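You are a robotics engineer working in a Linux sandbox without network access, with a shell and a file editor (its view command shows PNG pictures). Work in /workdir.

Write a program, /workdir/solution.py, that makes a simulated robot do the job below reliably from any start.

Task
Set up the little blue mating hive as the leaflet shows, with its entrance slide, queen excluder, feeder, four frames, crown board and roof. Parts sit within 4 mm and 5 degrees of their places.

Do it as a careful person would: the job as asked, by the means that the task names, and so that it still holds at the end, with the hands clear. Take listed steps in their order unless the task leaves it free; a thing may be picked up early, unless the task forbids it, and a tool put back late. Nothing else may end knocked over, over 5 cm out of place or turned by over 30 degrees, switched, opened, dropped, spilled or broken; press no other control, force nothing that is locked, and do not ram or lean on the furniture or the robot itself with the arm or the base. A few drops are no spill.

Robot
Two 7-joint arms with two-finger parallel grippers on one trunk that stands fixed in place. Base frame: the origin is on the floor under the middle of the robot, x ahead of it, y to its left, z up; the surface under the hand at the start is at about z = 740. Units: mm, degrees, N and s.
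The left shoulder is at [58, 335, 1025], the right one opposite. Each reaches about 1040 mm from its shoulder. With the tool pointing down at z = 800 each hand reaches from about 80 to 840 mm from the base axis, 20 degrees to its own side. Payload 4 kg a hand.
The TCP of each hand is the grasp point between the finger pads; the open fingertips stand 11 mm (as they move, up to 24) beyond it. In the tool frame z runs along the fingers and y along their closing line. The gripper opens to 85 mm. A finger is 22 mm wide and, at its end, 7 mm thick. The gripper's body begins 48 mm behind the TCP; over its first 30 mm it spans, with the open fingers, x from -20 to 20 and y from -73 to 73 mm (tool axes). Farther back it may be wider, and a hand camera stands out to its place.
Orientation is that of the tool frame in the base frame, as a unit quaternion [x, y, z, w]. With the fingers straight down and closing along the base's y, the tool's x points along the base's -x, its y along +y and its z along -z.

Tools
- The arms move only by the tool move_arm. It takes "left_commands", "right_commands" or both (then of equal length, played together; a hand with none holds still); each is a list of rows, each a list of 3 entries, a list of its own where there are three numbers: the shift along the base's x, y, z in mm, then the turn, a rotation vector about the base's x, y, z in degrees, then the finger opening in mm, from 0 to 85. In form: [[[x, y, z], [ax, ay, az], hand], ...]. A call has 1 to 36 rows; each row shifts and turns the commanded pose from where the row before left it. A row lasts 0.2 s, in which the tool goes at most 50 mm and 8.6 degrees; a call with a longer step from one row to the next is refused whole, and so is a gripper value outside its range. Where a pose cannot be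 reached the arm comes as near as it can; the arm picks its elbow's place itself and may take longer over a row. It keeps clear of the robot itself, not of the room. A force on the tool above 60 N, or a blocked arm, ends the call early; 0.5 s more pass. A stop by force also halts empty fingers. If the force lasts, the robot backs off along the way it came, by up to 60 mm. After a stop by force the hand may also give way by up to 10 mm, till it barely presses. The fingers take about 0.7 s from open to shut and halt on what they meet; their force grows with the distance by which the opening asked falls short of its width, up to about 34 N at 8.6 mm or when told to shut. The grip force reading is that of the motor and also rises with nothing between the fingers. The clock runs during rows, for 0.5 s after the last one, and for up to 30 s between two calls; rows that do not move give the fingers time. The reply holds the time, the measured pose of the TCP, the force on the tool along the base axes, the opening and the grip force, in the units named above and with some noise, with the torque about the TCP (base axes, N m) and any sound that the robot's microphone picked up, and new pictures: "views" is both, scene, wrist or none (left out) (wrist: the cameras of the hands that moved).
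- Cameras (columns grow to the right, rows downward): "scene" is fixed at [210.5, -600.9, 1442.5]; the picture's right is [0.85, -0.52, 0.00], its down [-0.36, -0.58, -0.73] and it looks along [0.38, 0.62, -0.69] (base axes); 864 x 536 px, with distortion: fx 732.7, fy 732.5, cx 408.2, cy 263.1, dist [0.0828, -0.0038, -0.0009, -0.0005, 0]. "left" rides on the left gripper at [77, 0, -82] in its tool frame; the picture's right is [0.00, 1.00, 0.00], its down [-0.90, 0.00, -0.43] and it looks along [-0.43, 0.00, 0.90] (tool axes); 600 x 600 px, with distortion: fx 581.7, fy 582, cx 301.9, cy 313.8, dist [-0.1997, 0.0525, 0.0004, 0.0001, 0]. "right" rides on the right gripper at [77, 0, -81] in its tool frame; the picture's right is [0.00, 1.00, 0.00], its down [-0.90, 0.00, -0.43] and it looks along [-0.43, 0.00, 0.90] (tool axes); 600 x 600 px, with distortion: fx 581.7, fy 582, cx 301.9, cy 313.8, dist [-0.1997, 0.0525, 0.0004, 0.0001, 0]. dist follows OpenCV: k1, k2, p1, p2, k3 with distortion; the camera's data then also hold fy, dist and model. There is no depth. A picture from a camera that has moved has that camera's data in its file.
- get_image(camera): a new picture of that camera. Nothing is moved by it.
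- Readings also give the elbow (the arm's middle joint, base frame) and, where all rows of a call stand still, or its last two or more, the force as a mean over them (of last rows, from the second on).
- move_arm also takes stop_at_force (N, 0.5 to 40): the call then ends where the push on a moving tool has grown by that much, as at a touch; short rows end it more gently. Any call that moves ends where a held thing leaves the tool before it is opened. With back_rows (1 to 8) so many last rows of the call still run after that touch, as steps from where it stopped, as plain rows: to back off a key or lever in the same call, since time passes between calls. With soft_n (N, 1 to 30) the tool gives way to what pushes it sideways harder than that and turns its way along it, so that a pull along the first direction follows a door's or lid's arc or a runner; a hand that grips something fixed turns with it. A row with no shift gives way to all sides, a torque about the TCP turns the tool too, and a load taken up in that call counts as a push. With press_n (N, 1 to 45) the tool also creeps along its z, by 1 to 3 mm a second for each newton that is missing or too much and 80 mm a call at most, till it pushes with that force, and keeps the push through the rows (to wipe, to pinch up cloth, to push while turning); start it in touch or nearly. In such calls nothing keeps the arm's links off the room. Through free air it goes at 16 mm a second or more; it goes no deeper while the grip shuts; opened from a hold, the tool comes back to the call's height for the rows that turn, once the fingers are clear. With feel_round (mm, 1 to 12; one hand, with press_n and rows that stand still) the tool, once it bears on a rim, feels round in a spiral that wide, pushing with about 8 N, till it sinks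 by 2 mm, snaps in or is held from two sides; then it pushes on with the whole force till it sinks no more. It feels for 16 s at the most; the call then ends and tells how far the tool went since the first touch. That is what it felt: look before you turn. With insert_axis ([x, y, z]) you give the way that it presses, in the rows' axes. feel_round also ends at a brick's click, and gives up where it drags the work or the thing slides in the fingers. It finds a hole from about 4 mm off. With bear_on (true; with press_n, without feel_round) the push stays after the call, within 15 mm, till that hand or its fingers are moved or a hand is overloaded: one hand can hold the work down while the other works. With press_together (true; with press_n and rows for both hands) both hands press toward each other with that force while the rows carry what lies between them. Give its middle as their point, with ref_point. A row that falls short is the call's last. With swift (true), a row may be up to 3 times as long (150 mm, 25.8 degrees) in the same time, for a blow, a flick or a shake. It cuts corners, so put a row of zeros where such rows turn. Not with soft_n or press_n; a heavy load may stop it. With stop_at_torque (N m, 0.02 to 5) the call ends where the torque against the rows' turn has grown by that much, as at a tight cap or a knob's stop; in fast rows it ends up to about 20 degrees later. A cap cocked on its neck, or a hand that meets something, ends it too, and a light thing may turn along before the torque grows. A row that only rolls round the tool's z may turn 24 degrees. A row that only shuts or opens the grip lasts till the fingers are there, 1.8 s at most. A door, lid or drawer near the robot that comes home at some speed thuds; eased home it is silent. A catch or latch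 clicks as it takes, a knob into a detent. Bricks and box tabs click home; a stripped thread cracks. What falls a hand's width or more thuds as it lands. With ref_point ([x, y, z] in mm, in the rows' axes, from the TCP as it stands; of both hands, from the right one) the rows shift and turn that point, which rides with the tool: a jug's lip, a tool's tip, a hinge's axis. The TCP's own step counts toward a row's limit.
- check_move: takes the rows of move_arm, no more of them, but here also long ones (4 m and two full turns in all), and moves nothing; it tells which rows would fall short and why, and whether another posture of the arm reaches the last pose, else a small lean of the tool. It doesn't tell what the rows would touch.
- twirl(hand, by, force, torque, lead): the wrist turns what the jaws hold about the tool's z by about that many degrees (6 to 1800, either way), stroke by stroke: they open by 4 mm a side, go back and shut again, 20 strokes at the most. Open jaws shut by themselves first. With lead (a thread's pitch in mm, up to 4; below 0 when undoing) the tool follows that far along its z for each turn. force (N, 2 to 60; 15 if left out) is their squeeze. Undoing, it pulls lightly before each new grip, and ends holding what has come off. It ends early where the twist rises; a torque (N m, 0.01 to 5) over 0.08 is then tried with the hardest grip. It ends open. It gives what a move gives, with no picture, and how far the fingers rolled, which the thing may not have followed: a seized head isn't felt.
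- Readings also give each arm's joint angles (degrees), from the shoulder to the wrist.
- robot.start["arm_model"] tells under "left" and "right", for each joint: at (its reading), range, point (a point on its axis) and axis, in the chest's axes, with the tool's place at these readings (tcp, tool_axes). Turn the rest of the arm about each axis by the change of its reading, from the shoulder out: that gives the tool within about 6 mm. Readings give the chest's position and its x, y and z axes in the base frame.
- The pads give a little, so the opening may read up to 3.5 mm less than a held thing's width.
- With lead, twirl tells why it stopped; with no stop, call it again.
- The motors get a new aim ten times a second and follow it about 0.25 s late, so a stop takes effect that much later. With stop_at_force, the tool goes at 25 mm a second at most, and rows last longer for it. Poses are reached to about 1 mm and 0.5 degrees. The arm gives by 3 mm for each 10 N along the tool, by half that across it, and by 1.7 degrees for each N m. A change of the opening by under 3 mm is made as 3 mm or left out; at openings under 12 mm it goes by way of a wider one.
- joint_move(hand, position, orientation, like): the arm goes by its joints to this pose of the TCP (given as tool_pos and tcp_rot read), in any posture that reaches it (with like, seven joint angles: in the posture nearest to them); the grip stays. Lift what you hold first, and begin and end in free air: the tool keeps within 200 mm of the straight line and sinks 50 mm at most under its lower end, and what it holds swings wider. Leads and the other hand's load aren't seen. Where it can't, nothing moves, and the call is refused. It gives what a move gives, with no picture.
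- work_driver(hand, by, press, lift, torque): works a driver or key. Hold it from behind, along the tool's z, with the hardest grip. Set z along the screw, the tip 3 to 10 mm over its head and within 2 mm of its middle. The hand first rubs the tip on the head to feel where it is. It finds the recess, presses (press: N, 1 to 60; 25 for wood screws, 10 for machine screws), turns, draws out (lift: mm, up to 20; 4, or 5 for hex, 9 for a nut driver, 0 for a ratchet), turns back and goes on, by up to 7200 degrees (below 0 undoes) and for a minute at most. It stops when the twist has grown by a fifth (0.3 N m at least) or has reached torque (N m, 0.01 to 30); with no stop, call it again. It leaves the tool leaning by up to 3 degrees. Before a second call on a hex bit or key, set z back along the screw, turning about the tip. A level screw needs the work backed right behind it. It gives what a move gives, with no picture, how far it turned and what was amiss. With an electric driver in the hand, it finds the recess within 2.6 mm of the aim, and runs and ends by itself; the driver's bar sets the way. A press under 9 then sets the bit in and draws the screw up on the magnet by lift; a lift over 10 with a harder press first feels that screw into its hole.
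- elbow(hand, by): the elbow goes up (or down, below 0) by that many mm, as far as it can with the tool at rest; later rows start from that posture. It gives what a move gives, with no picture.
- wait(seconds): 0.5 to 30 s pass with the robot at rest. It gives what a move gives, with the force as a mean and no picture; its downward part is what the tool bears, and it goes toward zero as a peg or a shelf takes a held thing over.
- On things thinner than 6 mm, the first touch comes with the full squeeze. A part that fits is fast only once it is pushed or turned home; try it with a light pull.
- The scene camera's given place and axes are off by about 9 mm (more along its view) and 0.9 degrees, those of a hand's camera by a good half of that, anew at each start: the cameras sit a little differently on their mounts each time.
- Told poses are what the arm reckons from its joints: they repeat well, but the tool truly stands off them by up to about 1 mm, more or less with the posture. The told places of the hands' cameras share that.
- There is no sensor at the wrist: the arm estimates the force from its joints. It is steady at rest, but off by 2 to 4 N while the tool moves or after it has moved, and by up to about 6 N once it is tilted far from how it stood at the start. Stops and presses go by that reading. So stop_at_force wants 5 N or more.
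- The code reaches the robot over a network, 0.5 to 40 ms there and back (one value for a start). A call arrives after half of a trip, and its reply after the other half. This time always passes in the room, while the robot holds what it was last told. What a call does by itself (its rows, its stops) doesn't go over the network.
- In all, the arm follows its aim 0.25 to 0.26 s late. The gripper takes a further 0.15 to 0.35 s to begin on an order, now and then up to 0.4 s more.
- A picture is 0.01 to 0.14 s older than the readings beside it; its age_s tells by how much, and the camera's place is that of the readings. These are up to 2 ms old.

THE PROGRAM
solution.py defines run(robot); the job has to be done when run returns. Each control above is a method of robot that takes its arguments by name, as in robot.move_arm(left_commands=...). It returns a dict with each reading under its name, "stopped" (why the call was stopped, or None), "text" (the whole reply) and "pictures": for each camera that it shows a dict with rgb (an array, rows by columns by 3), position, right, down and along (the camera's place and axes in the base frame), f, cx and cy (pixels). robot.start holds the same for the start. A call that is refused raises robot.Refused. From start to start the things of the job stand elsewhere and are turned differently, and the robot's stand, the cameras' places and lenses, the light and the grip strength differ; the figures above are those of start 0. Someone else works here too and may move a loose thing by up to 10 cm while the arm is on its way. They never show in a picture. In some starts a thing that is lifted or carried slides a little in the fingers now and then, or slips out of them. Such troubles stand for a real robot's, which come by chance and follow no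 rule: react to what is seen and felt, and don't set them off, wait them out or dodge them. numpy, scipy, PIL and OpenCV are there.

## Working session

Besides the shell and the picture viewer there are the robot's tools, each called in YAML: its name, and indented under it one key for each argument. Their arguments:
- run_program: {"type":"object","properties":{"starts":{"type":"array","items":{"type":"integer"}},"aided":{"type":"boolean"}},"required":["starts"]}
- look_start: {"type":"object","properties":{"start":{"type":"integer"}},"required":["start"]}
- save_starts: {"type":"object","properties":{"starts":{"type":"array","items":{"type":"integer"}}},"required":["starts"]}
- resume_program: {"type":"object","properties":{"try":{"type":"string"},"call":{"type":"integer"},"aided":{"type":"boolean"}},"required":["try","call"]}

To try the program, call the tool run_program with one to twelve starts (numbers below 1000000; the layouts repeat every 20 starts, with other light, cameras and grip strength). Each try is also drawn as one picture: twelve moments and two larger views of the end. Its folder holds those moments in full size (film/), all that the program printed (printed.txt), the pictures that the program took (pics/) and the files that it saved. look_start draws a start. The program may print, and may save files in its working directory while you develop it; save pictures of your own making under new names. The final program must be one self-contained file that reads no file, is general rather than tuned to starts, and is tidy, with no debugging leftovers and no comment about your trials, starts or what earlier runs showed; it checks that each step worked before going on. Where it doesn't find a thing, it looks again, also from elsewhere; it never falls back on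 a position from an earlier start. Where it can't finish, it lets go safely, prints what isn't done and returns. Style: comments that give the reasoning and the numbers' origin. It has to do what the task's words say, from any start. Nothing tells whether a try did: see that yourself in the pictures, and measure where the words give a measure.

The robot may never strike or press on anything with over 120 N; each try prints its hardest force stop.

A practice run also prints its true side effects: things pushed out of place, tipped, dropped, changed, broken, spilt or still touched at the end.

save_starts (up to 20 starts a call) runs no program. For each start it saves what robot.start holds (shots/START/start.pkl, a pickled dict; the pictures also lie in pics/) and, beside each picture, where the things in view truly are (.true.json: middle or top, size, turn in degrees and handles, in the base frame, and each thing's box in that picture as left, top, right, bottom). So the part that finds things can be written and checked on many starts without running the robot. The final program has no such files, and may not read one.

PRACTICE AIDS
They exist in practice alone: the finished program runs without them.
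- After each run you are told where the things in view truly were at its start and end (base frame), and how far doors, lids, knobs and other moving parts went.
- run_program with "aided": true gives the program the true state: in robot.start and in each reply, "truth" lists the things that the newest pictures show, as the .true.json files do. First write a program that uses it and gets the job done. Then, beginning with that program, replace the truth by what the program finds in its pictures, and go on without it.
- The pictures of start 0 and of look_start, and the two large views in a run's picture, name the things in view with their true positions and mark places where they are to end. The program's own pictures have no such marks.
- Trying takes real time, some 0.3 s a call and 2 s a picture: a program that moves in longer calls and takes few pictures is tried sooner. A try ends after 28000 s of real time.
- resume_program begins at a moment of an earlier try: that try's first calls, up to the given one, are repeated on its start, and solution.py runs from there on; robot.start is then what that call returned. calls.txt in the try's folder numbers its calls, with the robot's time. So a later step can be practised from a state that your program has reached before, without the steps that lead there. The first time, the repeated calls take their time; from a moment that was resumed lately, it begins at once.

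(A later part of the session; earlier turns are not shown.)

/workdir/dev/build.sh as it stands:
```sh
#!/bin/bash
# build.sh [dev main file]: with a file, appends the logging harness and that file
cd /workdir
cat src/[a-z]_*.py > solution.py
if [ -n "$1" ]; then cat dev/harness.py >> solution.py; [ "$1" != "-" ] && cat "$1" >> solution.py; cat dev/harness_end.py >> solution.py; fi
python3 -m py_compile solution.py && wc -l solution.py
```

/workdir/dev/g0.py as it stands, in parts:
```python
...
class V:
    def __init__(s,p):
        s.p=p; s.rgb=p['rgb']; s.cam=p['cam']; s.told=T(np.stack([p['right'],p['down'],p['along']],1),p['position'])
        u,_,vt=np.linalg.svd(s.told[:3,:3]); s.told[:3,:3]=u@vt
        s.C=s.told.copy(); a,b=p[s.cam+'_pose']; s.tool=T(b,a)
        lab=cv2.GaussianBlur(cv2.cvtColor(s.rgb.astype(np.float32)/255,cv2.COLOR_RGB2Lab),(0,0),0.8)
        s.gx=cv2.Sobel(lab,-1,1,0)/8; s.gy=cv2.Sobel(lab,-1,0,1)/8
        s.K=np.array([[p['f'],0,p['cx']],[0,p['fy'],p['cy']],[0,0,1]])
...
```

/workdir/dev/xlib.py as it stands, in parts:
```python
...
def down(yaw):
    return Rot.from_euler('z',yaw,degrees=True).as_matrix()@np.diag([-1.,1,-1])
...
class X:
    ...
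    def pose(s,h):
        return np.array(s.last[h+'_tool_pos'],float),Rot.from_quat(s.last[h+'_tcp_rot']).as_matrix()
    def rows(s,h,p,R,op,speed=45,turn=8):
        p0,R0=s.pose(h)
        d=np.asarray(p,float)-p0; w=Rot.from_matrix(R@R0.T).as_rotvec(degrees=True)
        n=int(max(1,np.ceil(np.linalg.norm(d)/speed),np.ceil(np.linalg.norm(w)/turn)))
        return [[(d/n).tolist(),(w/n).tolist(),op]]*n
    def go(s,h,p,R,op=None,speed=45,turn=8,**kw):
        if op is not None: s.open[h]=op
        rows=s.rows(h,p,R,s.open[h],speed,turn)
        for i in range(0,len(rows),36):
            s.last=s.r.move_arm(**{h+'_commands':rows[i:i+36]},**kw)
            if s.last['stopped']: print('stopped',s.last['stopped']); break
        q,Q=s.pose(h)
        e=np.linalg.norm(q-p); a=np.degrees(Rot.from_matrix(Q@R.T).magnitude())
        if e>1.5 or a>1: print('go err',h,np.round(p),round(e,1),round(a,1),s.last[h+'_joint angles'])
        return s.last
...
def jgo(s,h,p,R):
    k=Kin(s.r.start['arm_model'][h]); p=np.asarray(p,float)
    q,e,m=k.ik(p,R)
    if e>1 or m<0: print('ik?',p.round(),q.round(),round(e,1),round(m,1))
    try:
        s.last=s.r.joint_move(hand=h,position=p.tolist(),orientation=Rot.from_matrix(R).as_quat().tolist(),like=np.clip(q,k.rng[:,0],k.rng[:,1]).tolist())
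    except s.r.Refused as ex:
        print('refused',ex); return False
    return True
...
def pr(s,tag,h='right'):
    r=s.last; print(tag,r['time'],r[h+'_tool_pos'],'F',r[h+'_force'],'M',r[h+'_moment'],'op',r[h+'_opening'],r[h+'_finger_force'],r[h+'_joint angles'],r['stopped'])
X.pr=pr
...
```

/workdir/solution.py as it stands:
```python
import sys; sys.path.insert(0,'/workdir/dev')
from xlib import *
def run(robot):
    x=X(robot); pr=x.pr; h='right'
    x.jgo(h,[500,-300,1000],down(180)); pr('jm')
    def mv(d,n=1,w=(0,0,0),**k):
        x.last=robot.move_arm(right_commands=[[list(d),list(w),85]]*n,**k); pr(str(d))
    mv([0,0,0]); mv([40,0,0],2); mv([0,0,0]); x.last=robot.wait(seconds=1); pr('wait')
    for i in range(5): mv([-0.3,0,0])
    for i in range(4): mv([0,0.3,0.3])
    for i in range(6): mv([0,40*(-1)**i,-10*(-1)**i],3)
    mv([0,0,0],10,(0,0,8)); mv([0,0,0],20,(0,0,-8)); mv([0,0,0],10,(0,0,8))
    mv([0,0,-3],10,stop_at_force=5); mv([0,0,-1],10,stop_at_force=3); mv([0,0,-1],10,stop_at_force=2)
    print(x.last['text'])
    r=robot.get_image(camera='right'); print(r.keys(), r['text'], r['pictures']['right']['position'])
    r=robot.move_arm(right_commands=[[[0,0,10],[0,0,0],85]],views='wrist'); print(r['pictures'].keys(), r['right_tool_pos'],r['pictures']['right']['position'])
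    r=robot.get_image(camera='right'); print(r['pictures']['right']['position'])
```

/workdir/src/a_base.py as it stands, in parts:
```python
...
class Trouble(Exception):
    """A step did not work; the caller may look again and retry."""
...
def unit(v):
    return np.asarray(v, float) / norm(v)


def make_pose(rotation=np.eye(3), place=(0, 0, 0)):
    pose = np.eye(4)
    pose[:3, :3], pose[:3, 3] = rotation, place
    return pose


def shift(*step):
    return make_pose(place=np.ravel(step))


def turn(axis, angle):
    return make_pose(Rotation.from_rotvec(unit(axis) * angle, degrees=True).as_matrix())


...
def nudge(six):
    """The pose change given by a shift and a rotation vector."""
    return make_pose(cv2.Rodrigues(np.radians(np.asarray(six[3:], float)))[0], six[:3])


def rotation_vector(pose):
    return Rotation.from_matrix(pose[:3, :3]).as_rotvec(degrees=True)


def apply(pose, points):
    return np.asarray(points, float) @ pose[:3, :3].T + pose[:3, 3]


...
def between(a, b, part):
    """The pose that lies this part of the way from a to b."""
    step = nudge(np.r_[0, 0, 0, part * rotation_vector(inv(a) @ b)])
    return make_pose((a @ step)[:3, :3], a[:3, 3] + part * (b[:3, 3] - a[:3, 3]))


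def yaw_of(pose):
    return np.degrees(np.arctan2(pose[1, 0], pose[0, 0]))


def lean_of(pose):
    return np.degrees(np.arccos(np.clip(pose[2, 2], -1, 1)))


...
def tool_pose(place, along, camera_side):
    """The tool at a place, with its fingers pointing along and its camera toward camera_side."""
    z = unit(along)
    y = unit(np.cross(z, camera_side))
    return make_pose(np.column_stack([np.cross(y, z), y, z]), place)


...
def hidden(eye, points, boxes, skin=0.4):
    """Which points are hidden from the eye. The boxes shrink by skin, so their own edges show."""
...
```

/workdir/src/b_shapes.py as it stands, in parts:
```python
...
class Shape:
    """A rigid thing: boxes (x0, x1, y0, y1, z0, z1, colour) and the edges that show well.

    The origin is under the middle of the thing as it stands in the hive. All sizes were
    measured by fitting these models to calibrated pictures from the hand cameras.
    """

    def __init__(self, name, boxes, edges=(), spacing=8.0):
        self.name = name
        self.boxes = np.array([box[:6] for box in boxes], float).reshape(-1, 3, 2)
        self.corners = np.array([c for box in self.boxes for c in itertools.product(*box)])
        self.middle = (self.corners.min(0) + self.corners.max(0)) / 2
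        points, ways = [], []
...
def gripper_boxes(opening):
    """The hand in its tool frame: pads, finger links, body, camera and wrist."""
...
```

```bash
cd /workdir; cat $(ls -d runs/*_start6 | tail -1)/printed.txt | cut -c1-170 | head -24
```

```text
jm 8.1 [499.9, -300.0, 999.9] F [0.3, -0.7, -0.7] M [0.12, 0.0, 0.23] op 85.2 0.0 [4.3, 20.3, 0.8, 90.1, -0.3, 69.6, -3.6] None
[0, 0, 0] 8.9 [499.9, -300.0, 999.8] F [0.4, -0.6, -0.8] M [0.11, 0.01, 0.23] op 85.2 0.1 [4.3, 20.3, 0.8, 90.1, -0.3, 69.6, -3.6] None
[40, 0, 0] 9.8 [579.9, -299.8, 999.5] F [1.1, -0.8, 0.1] M [-0.06, 0.05, -0.09] op 85.2 0.1 [3.9, 31.1, 1.3, 72.9, -0.7, 76.3, -2.8] None
[0, 0, 0] 10.5 [579.8, -299.9, 999.8] F [1.1, -0.4, 0.7] M [0.0, 0.08, -0.06] op 85.2 0.0 [3.9, 30.9, 1.3, 73.2, -0.7, 75.9, -2.8] None
wait 12.1 [579.8, -299.9, 999.9] F [1.3, -0.5, 0.6] M [0.01, 0.1, -0.07] op 85.2 0.0 [3.9, 30.8, 1.3, 73.2, -0.7, 75.9, -2.8] None
[-0.3, 0, 0] 12.8 [579.8, -299.9, 999.9] F [1.4, -0.4, 0.6] M [0.0, 0.1, -0.07] op 85.2 0.1 [3.9, 30.8, 1.3, 73.2, -0.7, 75.9, -2.8] None
[-0.3, 0, 0] 13.5 [579.8, -299.9, 999.9] F [1.3, -0.4, 0.6] M [0.0, 0.11, -0.07] op 85.2 0.1 [3.9, 30.8, 1.3, 73.2, -0.7, 75.9, -2.8] None
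[-0.3, 0, 0] 14.3 [578.8, -300.1, 999.9] F [2.9, -0.9, 0.6] M [0.11, 0.26, -0.09] op 85.2 0.2 [3.9, 30.7, 1.3, 73.5, -0.7, 75.8, -2.9] None
[-0.3, 0, 0] 15.0 [578.8, -300.1, 999.9] F [2.9, -1.0, 0.4] M [0.11, 0.27, -0.09] op 85.2 0.0 [3.9, 30.7, 1.3, 73.5, -0.7, 75.8, -2.9] None
[-0.3, 0, 0] 15.7 [578.8, -300.1, 999.9] F [2.9, -0.9, 0.4] M [0.1, 0.26, -0.08] op 85.2 0.0 [3.9, 30.7, 1.3, 73.5, -0.7, 75.8, -2.9] None
[0, 0.3, 0.3] 16.4 [578.8, -300.1, 999.9] F [2.9, -0.8, 0.3] M [0.1, 0.26, -0.09] op 85.2 0.2 [3.9, 30.7, 1.3, 73.5, -0.7, 75.8, -2.9] None
[0, 0.3, 0.3] 17.2 [578.9, -299.0, 1000.8] F [1.1, -0.8, 0.9] M [0.07, 0.0, -0.12] op 85.2 0.1 [4.0, 30.7, 1.3, 73.3, -0.7, 76.0, -3.0] None
[0, 0.3, 0.3] 17.9 [579.0, -299.0, 1000.9] F [1.1, -0.7, 0.9] M [0.07, 0.0, -0.12] op 85.2 0.1 [4.0, 30.7, 1.3, 73.3, -0.7, 76.0, -3.0] None
[0, 0.3, 0.3] 18.6 [579.0, -299.0, 1000.9] F [0.9, -0.7, 1.1] M [0.06, -0.02, -0.12] op 85.2 0.0 [4.0, 30.7, 1.3, 73.3, -0.7, 76.0, -3.0] None
[0, 40, -10] 20.5 [578.5, -179.8, 971.4] F [0.1, -0.3, 0.0] M [0.02, -0.13, 0.04] op 85.2 0.1 [16.1, 34.6, 0.2, 72.1, -0.2, 73.3, -16.1] None
[0, -40, 10] 21.8 [578.5, -300.0, 1001.9] F [0.4, 1.0, -1.3] M [-0.2, -0.25, 0.05] op 85.2 0.1 [3.7, 30.6, 1.1, 73.3, -0.7, 76.1, -2.7] None
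[0, 40, -10] 22.9 [578.2, -179.4, 970.8] F [1.1, -0.8, 0.0] M [0.14, -0.17, 0.1] op 85.2 0.0 [16.2, 34.6, 0.2, 72.2, 0.0, 73.3, -16.2] None
[0, -40, 10] 24.8 [578.2, -298.4, 1001.5] F [1.5, -0.3, 0.7] M [0.09, 0.06, 0.03] op 85.2 0.0 [3.9, 30.6, 1.0, 73.4, -0.6, 76.0, -3.0] None
[0, 40, -10] 26.0 [578.4, -177.9, 971.5] F [1.1, 0.5, -0.6] M [0.03, -0.2, 0.07] op 85.2 0.1 [16.3, 34.7, 0.0, 72.0, 0.1, 73.4, -16.4] None
[0, -40, 10] 27.1 [577.7, -299.0, 1001.8] F [-0.5, -1.5, -0.5] M [0.2, -0.24, 0.0] op 85.2 0.0 [3.6, 30.5, 0.8, 73.5, -0.6, 76.0, -2.9] None
[0, 0, 0] 29.6 [578.9, -298.9, 1000.8] F [0.3, 0.7, -0.3] M [-0.26, -0.12, 0.05] op 85.2 0.0 [-6.6, 32.1, -17.6, 72.7, 9.6, 76.7, 69.4] None
[0, 0, 0] 34.1 [578.1, -298.6, 1000.8] F [1.3, -0.5, 0.2] M [0.11, 0.09, 0.0] op 85.2 0.1 [14.4, 30.8, 19.2, 74.3, -10.1, 76.2, -75.6] None
[0, 0, 0] 36.7 [579.1, -298.4, 1001.2] F [-0.1, 0.9, -1.4] M [-0.13, -0.1, 0.05] op 85.2 0.2 [3.9, 30.7, 0.7, 73.2, -0.2, 76.1, -3.2] None
[0, 0, -3] 39.2 [578.5, -298.2, 971.2] F [2.1, -0.5, -1.1] M [0.19, 0.18, 0.16] op 85.2 0.1 [3.9, 31.9, 0.7, 77.0, -0.2, 71.2, -3.4] None
```

```bash
cd /workdir/src; cat > c_view.py <<'E'


# ---------------------------------------------------------------- pictures

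# Hue ranges (degrees) and least saturation of the paints, after white balance.
PAINTS = {'red': (-20, 10, 0.45), 'wood': (12, 46, 0.24), 'yellow': (40, 66, 0.40),
          'green': (85, 165, 0.28), 'blue': (192, 240, 0.42)}
WAYS = 8    # edge directions are told apart in this many steps


def sample(image, pixels):
    grid = pixels.astype(np.float32)
    return cv2.remap(image, grid[..., 0], grid[..., 1], cv2.INTER_LINEAR)


class View:
    """A picture from a hand's camera, with the hand's pose at that moment."""

    def __init__(self, picture, arm):
        self.arm, self.tool, self.opening = arm, arm.pose, arm.opening
        axes = np.column_stack([picture['right'], picture['down'], picture['along']])
        self.told = make_pose(Rotation.from_matrix(axes).as_matrix(), picture['position'])
        self.correction = np.eye(4)     # set where the view is tied to the hive
        self.focal = np.array([picture['f'], picture.get('fy', picture['f'])])
        self.centre = np.array([picture['cx'], picture['cy']])
        self.dist = np.array(picture.get('dist', np.zeros(5)), float)
        self.size = np.array(picture['rgb'].shape[1::-1])
        self.rgb = cv2.GaussianBlur(picture['rgb'].astype(np.float32) / 255, (0, 0), 0.8)
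        lab = cv2.cvtColor(self.rgb, cv2.COLOR_RGB2Lab)
        self.gx, self.gy = cv2.Sobel(lab, -1, 1, 0) / 8, cv2.Sobel(lab, -1, 0, 1) / 8
        self.paints = self.find_paints()
        self.maps = {}

    @property
    def camera(self):
        return self.correction @ self.told @ self.arm.mount_error

    def find_paints(self):
        """A mask for each paint. Table and boards are grey, which gives the white balance."""
        hsv = cv2.cvtColor(self.rgb, cv2.COLOR_RGB2HSV)
        grey = (hsv[..., 1] < 0.24) & (hsv[..., 2] > 0.25) & (hsv[..., 2] < 0.95)
        if grey.mean() > 0.2:
            self.arm.whites.append(np.median(self.rgb[grey], axis=0))
        white = np.median(self.arm.whites, axis=0) if self.arm.whites else np.ones(3, np.float32)
        hue, saturation, value = cv2.split(
            cv2.cvtColor(self.rgb * (white.mean() / white), cv2.COLOR_RGB2HSV))
        masks = {name: ((hue - low) % 360 <= high - low) & (saturation > least) & (value > 0.1)
                 for name, (low, high, least) in PAINTS.items()}
        masks['grey'] = (saturation < 0.4) & (value > 0.1)
        return masks

    def pixels(self, points):
        """Where points given in the camera's frame appear."""
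        k1, k2, p1, p2, k3 = self.dist.tolist()
        depth = np.maximum(points[..., 2], 1)
        x, y = points[..., 0] / depth, points[..., 1] / depth
        r = np.minimum(x * x + y * y, 1.0)
        radial = 1 + r * (k1 + r * (k2 + r * k3))
        return np.stack([x * radial + 2 * p1 * x * y + p2 * (r + 2 * x * x),
                         y * radial + 2 * p2 * x * y + p1 * (r + 2 * y * y)],
                        -1) * self.focal + self.centre

    def project(self, points):
        return self.pixels(apply(inv(self.camera), points))

    def on_level(self, pixels, height):
        """The points at this height that the pixels show."""
        plain = (np.asarray(pixels, float).reshape(-1, 1, 2) - self.centre) / self.focal
        flat_ = cv2.undistortPoints(plain, np.eye(3), self.dist)[:, 0]
        camera = self.camera
        rays = np.c_[flat_, np.ones(len(flat_))] @ camera[:3, :3].T
        return camera[:3, 3] + rays * ((height - camera[2, 3]) / np.minimum(rays[:, 2:], -1e-3))

    def shows(self, pixels, border=6):
        return ((pixels > border) & (pixels < self.size - border)).all(-1)

    def blocked(self, points, blockers):
        """Which points are hidden by this hand's fingers or by the (boxes, pose) blockers."""
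        out = np.zeros(points.shape[:-1], bool)
        eye = self.camera[:3, 3]
        fingers = (gripper_boxes(self.opening)[5:], self.correction @ self.tool)
        for boxes, pose in [fingers, *blockers]:
            back = inv(pose)
            out |= hidden(apply(back, eye), apply(back, points), boxes, skin=-0.7)
        return out

    def evidence(self, blur):
        """Maps from -1 to 1: nearness of an edge for each direction, then each paint."""
        if blur not in self.maps:
            xx, yy, xy = (cv2.GaussianBlur((a * b).sum(-1), (0, 0), 1.0) for a, b in
                          ((self.gx, self.gx), (self.gy, self.gy), (self.gx, self.gy)))
            angle = 0.5 * np.arctan2(2 * xy, xx - yy)
            strength = 100 * np.sqrt(np.hypot(xx - yy, 2 * xy))
            lines = cv2.Canny((strength * np.cos(angle)).astype(np.int16),
                              (strength * np.sin(angle)).astype(np.int16), 70, 150, L2gradient=True)
            maps = []
            for way in range(WAYS):
                alike = (lines > 0) & (np.abs(np.sin(angle - way * np.pi / WAYS)) < 0.33)
                distance = cv2.distanceTransform((~alike).astype(np.uint8), cv2.DIST_L2, 3)
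                maps.append(np.exp(-0.5 * np.minimum(distance / blur, 6) ** 2))
            maps += [cv2.GaussianBlur(mask.astype(np.float32), (0, 0), blur / 2)
                     for mask in self.paints.values()]
            maps = 2 * np.array(maps + [maps[0] * 0 + 0.5], np.float16) - 1
            maps[:, [0, -1], :] = maps[:, :, [0, -1]] = 0   # outside the picture nothing is known
            self.maps[blur] = maps
        return self.maps[blur]

    def find_edges(self, pixels, normals, reach):
        """Offset along each normal to the likeliest colour edge, and that edge's strength."""
        steps = np.arange(-reach - 1, reach + 1.1, 0.5)
        line = pixels[:, None] + steps[:, None] * normals[:, None]
        across = (normals[:, ::-1] * (1, -1))[:, None]
        slope = sum(sample(self.gx, line + k * across) * normals[:, 0, None, None]
                    + sample(self.gy, line + k * across) * normals[:, 1, None, None]
                    for k in (-2, 0, 2)) / 3
        slope = cv2.GaussianBlur(norm(slope, axis=2), (5, 1), 1.0)
        left, mid, right = slope[:, :-2], slope[:, 1:-1], slope[:, 2:]
        merit = (((mid >= left) & (mid > right)) * np.sqrt(np.minimum(mid, 8))
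                 * np.exp(-1.5 * (steps[1:-1] / reach) ** 2))
        best = np.arange(len(pixels)), merit.argmax(1)
        left, mid, right = left[best], mid[best], right[best]
        offset = steps[1:-1][best[1]] + 0.25 * (left - right) / np.minimum(left - 2 * mid + right, -1e-6)
        return offset, mid * (merit[best] > 0)


# ---------------------------------------------------------------- fitting a shape to pictures

# How far (mm, degrees) a pose may stray from its first guess, along and about its own axes.
STANDING = (20, 20, 1.0, 0.3, 0.3, 10)
FREE = (10, 10, 10, 10, 10, 10)


def match_edges(view, shape, pose, blockers, reach):
    """The shape's visible edge points, each with the nearest edge in the picture."""
    points = apply(pose, shape.edge_points)
    pixels = view.project(points)
    ways = view.project(points + shape.edge_ways @ pose[:3, :3].T) - pixels
    length = norm(ways, axis=1)
    seen = (view.shows(pixels) & (length > 0.25) & ~view.blocked(points, blockers)
            & ~hidden(apply(inv(pose), view.camera[:3, 3]), shape.edge_points, shape.boxes))
    if not seen.any():
        return np.zeros((0, 3)), np.zeros((0, 2)), np.zeros((0, 2)), np.zeros(0), np.zeros(0)
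    normals = (ways[seen] / length[seen, None])[:, ::-1] * (1, -1)
    offset, strength = view.find_edges(pixels[seen], normals, reach)
    weight = np.minimum(strength / 3, 1) * (strength > 0.6)
    return shape.edge_points[seen], pixels[seen] + offset[:, None] * normals, normals, weight, offset


def solve(misfit, x, stray, scale):
    """One robust Gauss-Newton step that also keeps x within about stray of zero."""
    now = misfit(x)
    slope = np.column_stack([(misfit(x + 0.01 * e) - now) / 0.01 for e in np.eye(len(x))])
    # Neighbouring edge points share their errors, so about ten count as one.
    prior = 3.0 / np.square(stray)
    step = np.zeros(len(x))
    for _ in range(5):
        weighted = slope.T / (1 + ((now + slope @ step) / scale) ** 2)
        step = -np.linalg.solve(weighted @ slope + np.diag(prior), weighted @ now + prior * x)
    return x + step


def edge_misfit(view, camera, pose, match):
    points, found, normals, weight, _ = match
    return weight * ((view.pixels(apply(inv(camera) @ pose, points)) - found) * normals).sum(1)


def refine(shape, views, pose, stray=STANDING, blockers=(), reaches=(9, 6, 4, 3, 2), pivot=None):
    """The pose near the given one at which the shape's edges fit the pictures best."""
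    pivot = shift(shape.middle if pivot is None else pivot)
    x = np.zeros(6)

    def posed(six):
        return pose @ pivot @ nudge(six) @ inv(pivot)

    for reach in reaches:
        matches = [(v, v.camera, match_edges(v, shape, posed(x), blockers, reach)) for v in views]
        x = solve(lambda six: np.concatenate([edge_misfit(v, camera, posed(six), match)
                                              for v, camera, match in matches]),
                  x, stray, reach / 4)
    return posed(x)


def support(shape, views, pose, blockers=()):
    """How well the pictures bear a pose out: shares of edge points and of paint that agree."""
    edges, paint = [], []
    for view in views:
        *_, weight, offset = match_edges(view, shape, pose, blockers, 4)
        edges += list((weight > 0) & (np.abs(offset) < 1.7))
        points = apply(pose, shape.skin)
        pixels = view.project(points)
        seen = (view.shows(pixels) & ~view.blocked(points, blockers) & (shape.colours != '')
                & ~hidden(apply(inv(pose), view.camera[:3, 3]), shape.skin, shape.boxes, 0.1))
        paint += [view.paints[colour][v, u] for colour, (u, v) in
                  zip(shape.colours[seen], np.rint(pixels[seen]).astype(int))]
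    # The added counts keep a shape that is nearly out of sight from passing.
    return sum(edges) / (len(edges) + 8), sum(paint) / (len(paint) + 1)


def calibrate(arm, views, hive):
    """Fit the camera's true place on the hand together with the hive's pose.

    The views are rolled against each other, so the two cannot be traded for one another.
    """
    x = np.zeros(12)
    stray = np.r_[6, 6, 6, 1, 1, 1, STANDING]
    for reach in (22, 16, 11, 8, 5, 4, 3, 2):
        arm.mount_error = nudge(x[:6])
        matches = [(v, match_edges(v, HIVE, hive @ nudge(x[6:]), (), reach)) for v in views]
        x = solve(lambda p: np.concatenate([
            edge_misfit(v, v.told @ nudge(p[:6]), hive @ nudge(p[6:]), match)
            for v, match in matches]), x, stray, reach / 4)
    arm.mount_error = nudge(x[:6])
    return hive @ nudge(x[6:])


# ---------------------------------------------------------------- searching for a shape

def likeness(shape, views, rotations, places, blur, blockers=(), count=60):
    """Score each of n rotations at each of its k places (n, k, 3) by edges and paint."""
    pick = np.random.default_rng(0).permutation
    edge, skin = pick(len(shape.edge_points))[:2 * count], pick(len(shape.skin))[:2 * count]
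    local = np.r_[shape.edge_points[edge], shape.skin[skin]]
    is_edge = np.arange(len(local)) < len(edge)
    turned = local @ rotations.transpose(0, 2, 1)
    ways = shape.edge_ways[edge] @ rotations.transpose(0, 2, 1)
    middle = places.mean(1)
    total = np.zeros(places.shape[:2])
    for view in views:
        maps, back = view.evidence(blur), inv(view.camera)
        names = list(view.paints) + ['']
        # What is hidden and how edges run hardly changes over the places of one rotation.
        eye = np.einsum('nij,ni->nj', rotations, view.camera[:3, 3] - middle)
        points = turned + middle[:, None]
        seen = ~hidden(eye[:, None], local, shape.boxes, 0.1) & ~view.blocked(points, blockers)
        run = view.project(points[:, is_edge] + ways) - view.project(points[:, is_edge])
        channel = np.zeros(seen.shape, int)
        channel[:, is_edge] = np.rint(np.arctan2(run[..., 0], -run[..., 1]) * WAYS / np.pi) % WAYS
        channel[:, ~is_edge] = [WAYS + names.index(colour) for colour in shape.colours[skin]]
        weight = seen * np.where(is_edge, 1 / len(edge), 1 / len(skin))
        offsets = (turned @ back[:3, :3].T).astype(np.float32)
        origins = apply(back, places).astype(np.float32)
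        batch = max(1, 200000 // (places.shape[1] * len(local)))
        for i in range(0, len(rotations), batch):
            part = slice(i, i + batch)
            pixels = view.pixels(origins[part, :, None] + offsets[part, None])
            u, v = np.moveaxis(np.clip(pixels + 0.5, 0, view.size - 1).astype(int), -1, 0)
            total[part] += (maps[channel[part, None], v, u] * weight[part, None]).sum(-1)
    return total / len(views)


def distinct(shape, poses, count):
    """The first poses that differ from each other."""
    kept = []
    for pose in poses:
        if len(kept) < count and all(
                norm(apply(pose, shape.middle) - apply(other, shape.middle)) > 12
                or gap(pose, other)[1] > 20 for other in kept):
            kept.append(pose)
    return kept


def climb(shape, views, poses, spread, blockers=()):
    """Improve rough poses by random steps that shrink; spread is (x, y, z, about x, y, z)."""
    random = np.random.default_rng(0)
    poses, tries = np.array(poses), 40
    for size, blur in ((1, 6), (1, 6), (0.7, 6), (0.6, 3), (0.4, 3), (0.3, 3), (0.2, 3)):
        steps = random.normal(size=(len(poses), tries, 6)) * spread * size
        steps[:, 0] = 0
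        middles = (poses[:, :3, :3] @ shape.middle + poses[:, :3, 3])[:, None] + steps[..., :3]
        rotations = Rotation.from_rotvec(steps[..., 3:].reshape(-1, 3), degrees=True).as_matrix()
        rotations = rotations @ np.repeat(poses[:, :3, :3], tries, axis=0)
        places = middles.reshape(-1, 3) - rotations @ shape.middle
        score = likeness(shape, views, rotations, places[:, None], blur, blockers).reshape(-1, tries)
        best = np.arange(len(poses)) * tries + score.argmax(1)
        poses[:, :3, :3], poses[:, :3, 3] = rotations[best], places[best]
    return list(poses[np.argsort(-score.max(1))])


def search(shape, views, rests, centre, radius, blockers=(), count=6):
    """Poses of a shape that lies in one of the rests within radius of centre, the best first.

    Each comes with its support. The shape's highest painted spot near its middle is tried on
    all pixels of that paint, at all headings.
    """
    rough = []
    for rest in rests:
        skin = apply(rest, shape.skin)
        spot = np.argmax(skin[:, 2] - 0.02 * norm(skin - apply(rest, shape.middle), axis=1))
        cells = [np.zeros((0, 2))]
        for view in views:
            pixels = np.argwhere(view.paints[shape.colours[spot]][::2, ::2])[:, ::-1] * 2
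            if len(pixels):
                cells.append(np.rint(view.on_level(pixels, skin[spot, 2])[:, :2] / 5) * 5)
        cells = np.unique(np.concatenate(cells), axis=0)
        span = norm((skin[spot] - apply(rest, shape.middle))[:2])
        cells = cells[norm(cells - centre[:2], axis=1) < radius + span]
        turns = np.array([(turn(Z, yaw) @ rest)[:3] for yaw in range(0, 360, 5)])
        lift = turns[:, :, :3] @ shape.skin[spot]
        tiles = np.floor(cells / 60)
        for tile in np.unique(tiles, axis=0):
            spots = cells[(tiles == tile).all(1)]
            places = np.c_[spots, np.full(len(spots), skin[spot, 2])] - lift[:, None]
            score = likeness(shape, views, turns[:, :, :3], places, 6, blockers)
            for i in np.argsort(-score.max(1))[:8]:
                rough.append((score[i].max(), make_pose(turns[i, :, :3], places[i, score[i].argmax()])))
    rough = distinct(shape, [pose for _, pose in sorted(rough, key=lambda r: -r[0])], 3 * count)
    if not rough:
        return []
    found = []
    for pose in distinct(shape, climb(shape, views, rough, (3, 3, 0, 0, 0, 3), blockers), count):
        stray = STANDING if lean_of(pose) < 5 else (5, 5, 5, 3, 3, 3)
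        pose = refine(shape, views, pose, stray, blockers, (6, 4, 3, 2))
        found.append((pose, support(shape, views, pose, blockers)))
    return sorted(found, key=lambda f: -sum(f[1]))
E
cat > d_arm.py <<'E'


# ---------------------------------------------------------------- the arms

CAMERA_PLACE = np.array([77.0, 0.0, -82.0])     # in the tool frame, from the data sheet
CAMERA_ALONG = unit([-0.43, 0.0, 0.90])
CLEAR = TABLE + 215.0       # a TCP this high passes over all things, also with a frame in hand


class Arm:
    """One arm: what it can reach, its moves and its camera."""

    def __init__(self, robot, side):
        self.robot, self.side = robot, side
        self.sign = 1 if side == 'left' else -1
        model = robot.start['arm_model'][side]
        points = np.array(model['point']) + robot.start['chest position']
        self.shoulder = np.r_[points[0, :2], points[1, 2]]
        self.upper, self.fore = norm(points[3] - points[1]), norm(points[5] - points[3])
        self.hand = norm(np.subtract(model['tcp'], model['point'][5]))
        self.limits = np.array(model['range'])
        self.mount_error, self.whites = np.eye(4), []
        self.note(robot.start)
        self.aim, self.jaw = self.pose, 85.0

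    def note(self, reply):
        side = self.side
        self.pose = make_pose(Rotation.from_quat(reply[side + '_tcp_rot']).as_matrix(),
                              reply[side + '_tool_pos'])
        self.opening, self.joints = reply[side + '_opening'], reply[side + '_joint angles']
        self.force = np.array(reply.get(side + '_mean force', reply[side + '_force']))

    def posture(self, pose):
        """Joint angles that reach the pose with the elbow up, and the degrees they have to spare."""
        reach = pose[:3, 3] - self.hand * pose[:3, 2] - self.shoulder
        bend = np.arccos(np.clip((reach @ reach - self.upper ** 2 - self.fore ** 2)
                                 / (2 * self.upper * self.fore), -1, 1))
        swing = np.arctan2(reach[1], reach[0])
        pitch = (np.arctan2(norm(reach[:2]), reach[2])
                 - np.arctan2(self.fore * np.sin(bend), self.upper + self.fore * np.cos(bend)))
        forearm = turn(Z, np.degrees(swing)) @ turn(Y, np.degrees(pitch + bend))
        wrist = (inv(forearm) @ pose @ turn(Z, 180))[:3, :3]
        joints = np.degrees([-self.sign * swing, pitch, 0, bend,
                             self.sign * np.arctan2(wrist[1, 2], wrist[0, 2]),
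                             np.arccos(np.clip(wrist[2, 2], -1, 1)),
                             self.sign * np.arctan2(wrist[2, 1], -wrist[2, 0])])
        # A nearly straight elbow or wrist counts as a limit too: the arm loses a freedom there.
        spare = min(*(joints - self.limits[:, 0]), *(self.limits[:, 1] - joints),
                    joints[3] - 18, joints[5] - 12)
        return joints, spare

    def spare(self, *poses):
        return min(self.posture(pose)[1] for pose in poses)

    def move(self, *poses, opening=None, step=40.0, swing=7.0, **options):
        """Go in straight lines through the poses. Returns why it stopped early, or None."""
        jaws = (self.jaw, self.jaw if opening is None else opening)
        self.jaw, rows = jaws[1], []
        for pose in poses:
            way = pose[:3, 3] - self.aim[:3, 3]
            roll = rotation_vector(pose @ inv(self.aim))
            count = int(max(1, np.ceil(norm(way) / step), np.ceil(norm(roll) / swing)))
            rows += [[(way / count).tolist(), (roll / count).tolist(), float(self.jaw)]] * count
            self.aim = pose
        for i in range(0, len(rows), 36):
            reply = self.robot.move_arm(**{self.side + '_commands': rows[i:i + 36]}, **options)
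            self.note(reply)
            if reply['stopped']:
                self.aim = self.pose
                return reply['stopped']
        distance, angle = gap(self.pose, self.aim)
        if distance > 5 or angle > 3:
            self.aim = self.pose
            return 'fell short'
        return None

    def settle(self, pose, within=0.45):
        """Go to a pose near by, and make up for the joints' friction, which leaves about 1 mm."""
        stopped = self.move(pose, step=10, swing=3)
        for _ in range(4):
            distance, angle = gap(self.pose, pose)
            if stopped or (distance < within and angle < 0.25):
                break
            self.aim = between(pose, self.pose, 0.8)
            stopped = self.move(pose)
        return stopped

    def grip(self, opening):
        self.move(self.aim, opening=opening)

    def rise(self, height=CLEAR):
        if self.aim[2, 3] < height - 1:
            self.move(shift(0, 0, height - self.aim[2, 3]) @ self.aim)

    def route(self, start, goal):
        """Poses from start to goal that roll the way that the last joint allows, or None."""
        for extra in (0, 360, -360):
            # Tip the fingers' axis over directly, and roll about it by what is left.
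            axis = np.cross(start[:3, 2], goal[:3, 2])
            tip = np.degrees(np.arctan2(norm(axis), start[:3, 2] @ goal[:3, 2]))
            axis = axis if norm(axis) > 1e-6 else X
            roll = yaw_of(inv(turn(axis, tip) @ start) @ goal) + extra
            count = int(2 + max(gap(start, goal)[0] / 40, np.hypot(tip, roll) / 7))
            poses = [make_pose((turn(axis, tip * t) @ start @ turn(Z, roll * t))[:3, :3],
                               start[:3, 3] + t * (goal[:3, 3] - start[:3, 3]))
                     for t in np.linspace(0, 1, count)]
            joints, spare = zip(*map(self.posture, poses))
            if (abs(roll) < 355 and min(spare) > min(0, spare[0], spare[-1]) - 1
                    and np.abs(np.diff(joints, axis=0)).max() < 30):
                return poses[1:]
        return None

    def swing_to(self, pose):
        """Go by the joints into the elbow-up posture; for free air only."""
        like = np.clip(self.posture(pose)[0], self.limits[:, 0], self.limits[:, 1])
        try:
            self.note(self.robot.joint_move(
                hand=self.side, position=pose[:3, 3].tolist(), like=like.tolist(),
                orientation=Rotation.from_matrix(pose[:3, :3]).as_quat().tolist()))
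        except self.robot.Refused as refusal:
            raise Trouble(f'the {self.side} arm found no way: {refusal}')
        self.aim = self.pose

    def travel(self, goal, height=CLEAR, step=40.0):
        """Go to a pose over the top of all things."""
        self.rise(height)
        above = shift(0, 0, max(0, height - goal[2, 3])) @ goal
        usual = np.abs(self.posture(self.pose)[0] - self.joints).max() < 50
        route = self.route(self.aim, above) if usual else None
        stopped = self.move(*route, step=step) if route else 'fell short'
        if stopped == 'fell short':
            self.swing_to(above)
            stopped = None
        if not stopped and gap(self.aim, goal)[0] > 1.5:
            stopped = self.move(goal, step=step)
        if stopped:
            raise Trouble(f'the {self.side} arm: {stopped}')

    def view(self):
        return View(self.robot.get_image(camera=self.side)['pictures'][self.side], self)

    def outward(self, point):
        return unit(np.r_[(point - self.shoulder)[:2], 0])

    def looking_at(self, point, distance, roll=0.0, lean=25.0):
        """A tool pose whose camera looks at the point.

        The fingers lean outward; at 25 degrees and without roll the camera looks straight down.
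        """
        out = self.outward(point)
        along = np.sin(np.radians(lean)) * out - np.cos(np.radians(lean)) * Z
        pose = tool_pose((0, 0, 0), along, out) @ turn(Z, roll)
        return shift(point - apply(pose, CAMERA_PLACE + distance * CAMERA_ALONG)) @ pose

    def look(self, point, distance, roll=0.0, lean=25.0):
        """A picture of the point, from the pose nearest to the one asked that the arm reaches."""
        point = np.asarray(point, float)
        for more, farther in sorted(itertools.product(range(-40, 41, 5), (0, 30, 60, 100)),
                                    key=lambda c: abs(c[0]) + c[1] / 5):
            pose = self.looking_at(point, distance + farther, roll, lean + more)
            # The lowest corner of the hand stays 25 mm over the hive, the tallest thing.
            low = apply(pose, [c for box in gripper_boxes(self.jaw) for c in itertools.product(*box)])
            if self.spare(pose) > 4 and low[:, 2].min() > TABLE + 147:
                self.travel(pose, height=TABLE + 185)
                return self.view()
        raise Trouble(f'the {self.side} arm cannot look at {point.round()}')

    def park(self):
        self.travel(tool_pose((400, self.sign * 470, 1050), -Z, X))
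E
cat > ../dev/harness.py <<'E'


# ================================================================ development harness
import pickle, time, os, sys, traceback
_views = []
_view_init = View.__init__
def _logged_init(self, picture, arm):
    _view_init(self, picture, arm)
    self.number = len(_views); _views.append(1)
    pic = dict(picture); pic['rgb'] = cv2.imencode('.png', picture['rgb'])[1]
    pickle.dump(dict(pic=pic, side=arm.side, pose=arm.pose, opening=arm.opening, mount=arm.mount_error,
                     whites=list(arm.whites), where=[f.name for f in traceback.extract_stack()[-6:-1]]), open('v%03d.pkl' % self.number, 'wb'))
View.__init__ = _logged_init
np.set_printoptions(precision=1, suppress=True, linewidth=200)
E
echo "" > ../dev/harness_end.py
cat > ../dev/m_survey.py <<'E'
def run(robot):
    L,R=Arm(robot,'left'),Arm(robot,'right')
    T={t['name']:t for t in robot.start['truth']}
    L.park(); 
    R.look((540,-280,TABLE),440)
    R.look((540,-280,TABLE),420,roll=100)
    R.look((540,-280,TABLE),420,roll=-100)
    R.look((540,20,TABLE),440)
    H=np.array(T['mating hive']['centre'])+[0,0,40]
    for roll in (0,75,150,-75,-150): R.look(H,290,roll=roll,lean=15)
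    if 'entrance slide' in T:
        S=np.array(T['entrance slide']['centre'])
        for roll,lean in ((0,25),(0,-10),(90,0),(160,5),(-90,0)): R.look(S,250,roll=roll,lean=lean)
    R.park()
    L.look((540,330,TABLE),440)
    L.look((540,330,TABLE),420,roll=100)
    for roll in (0,120,-120): L.look(H,290,roll=roll,lean=15)
E
../dev/build.sh dev/m_survey.py
```

```text
757 solution.py
```

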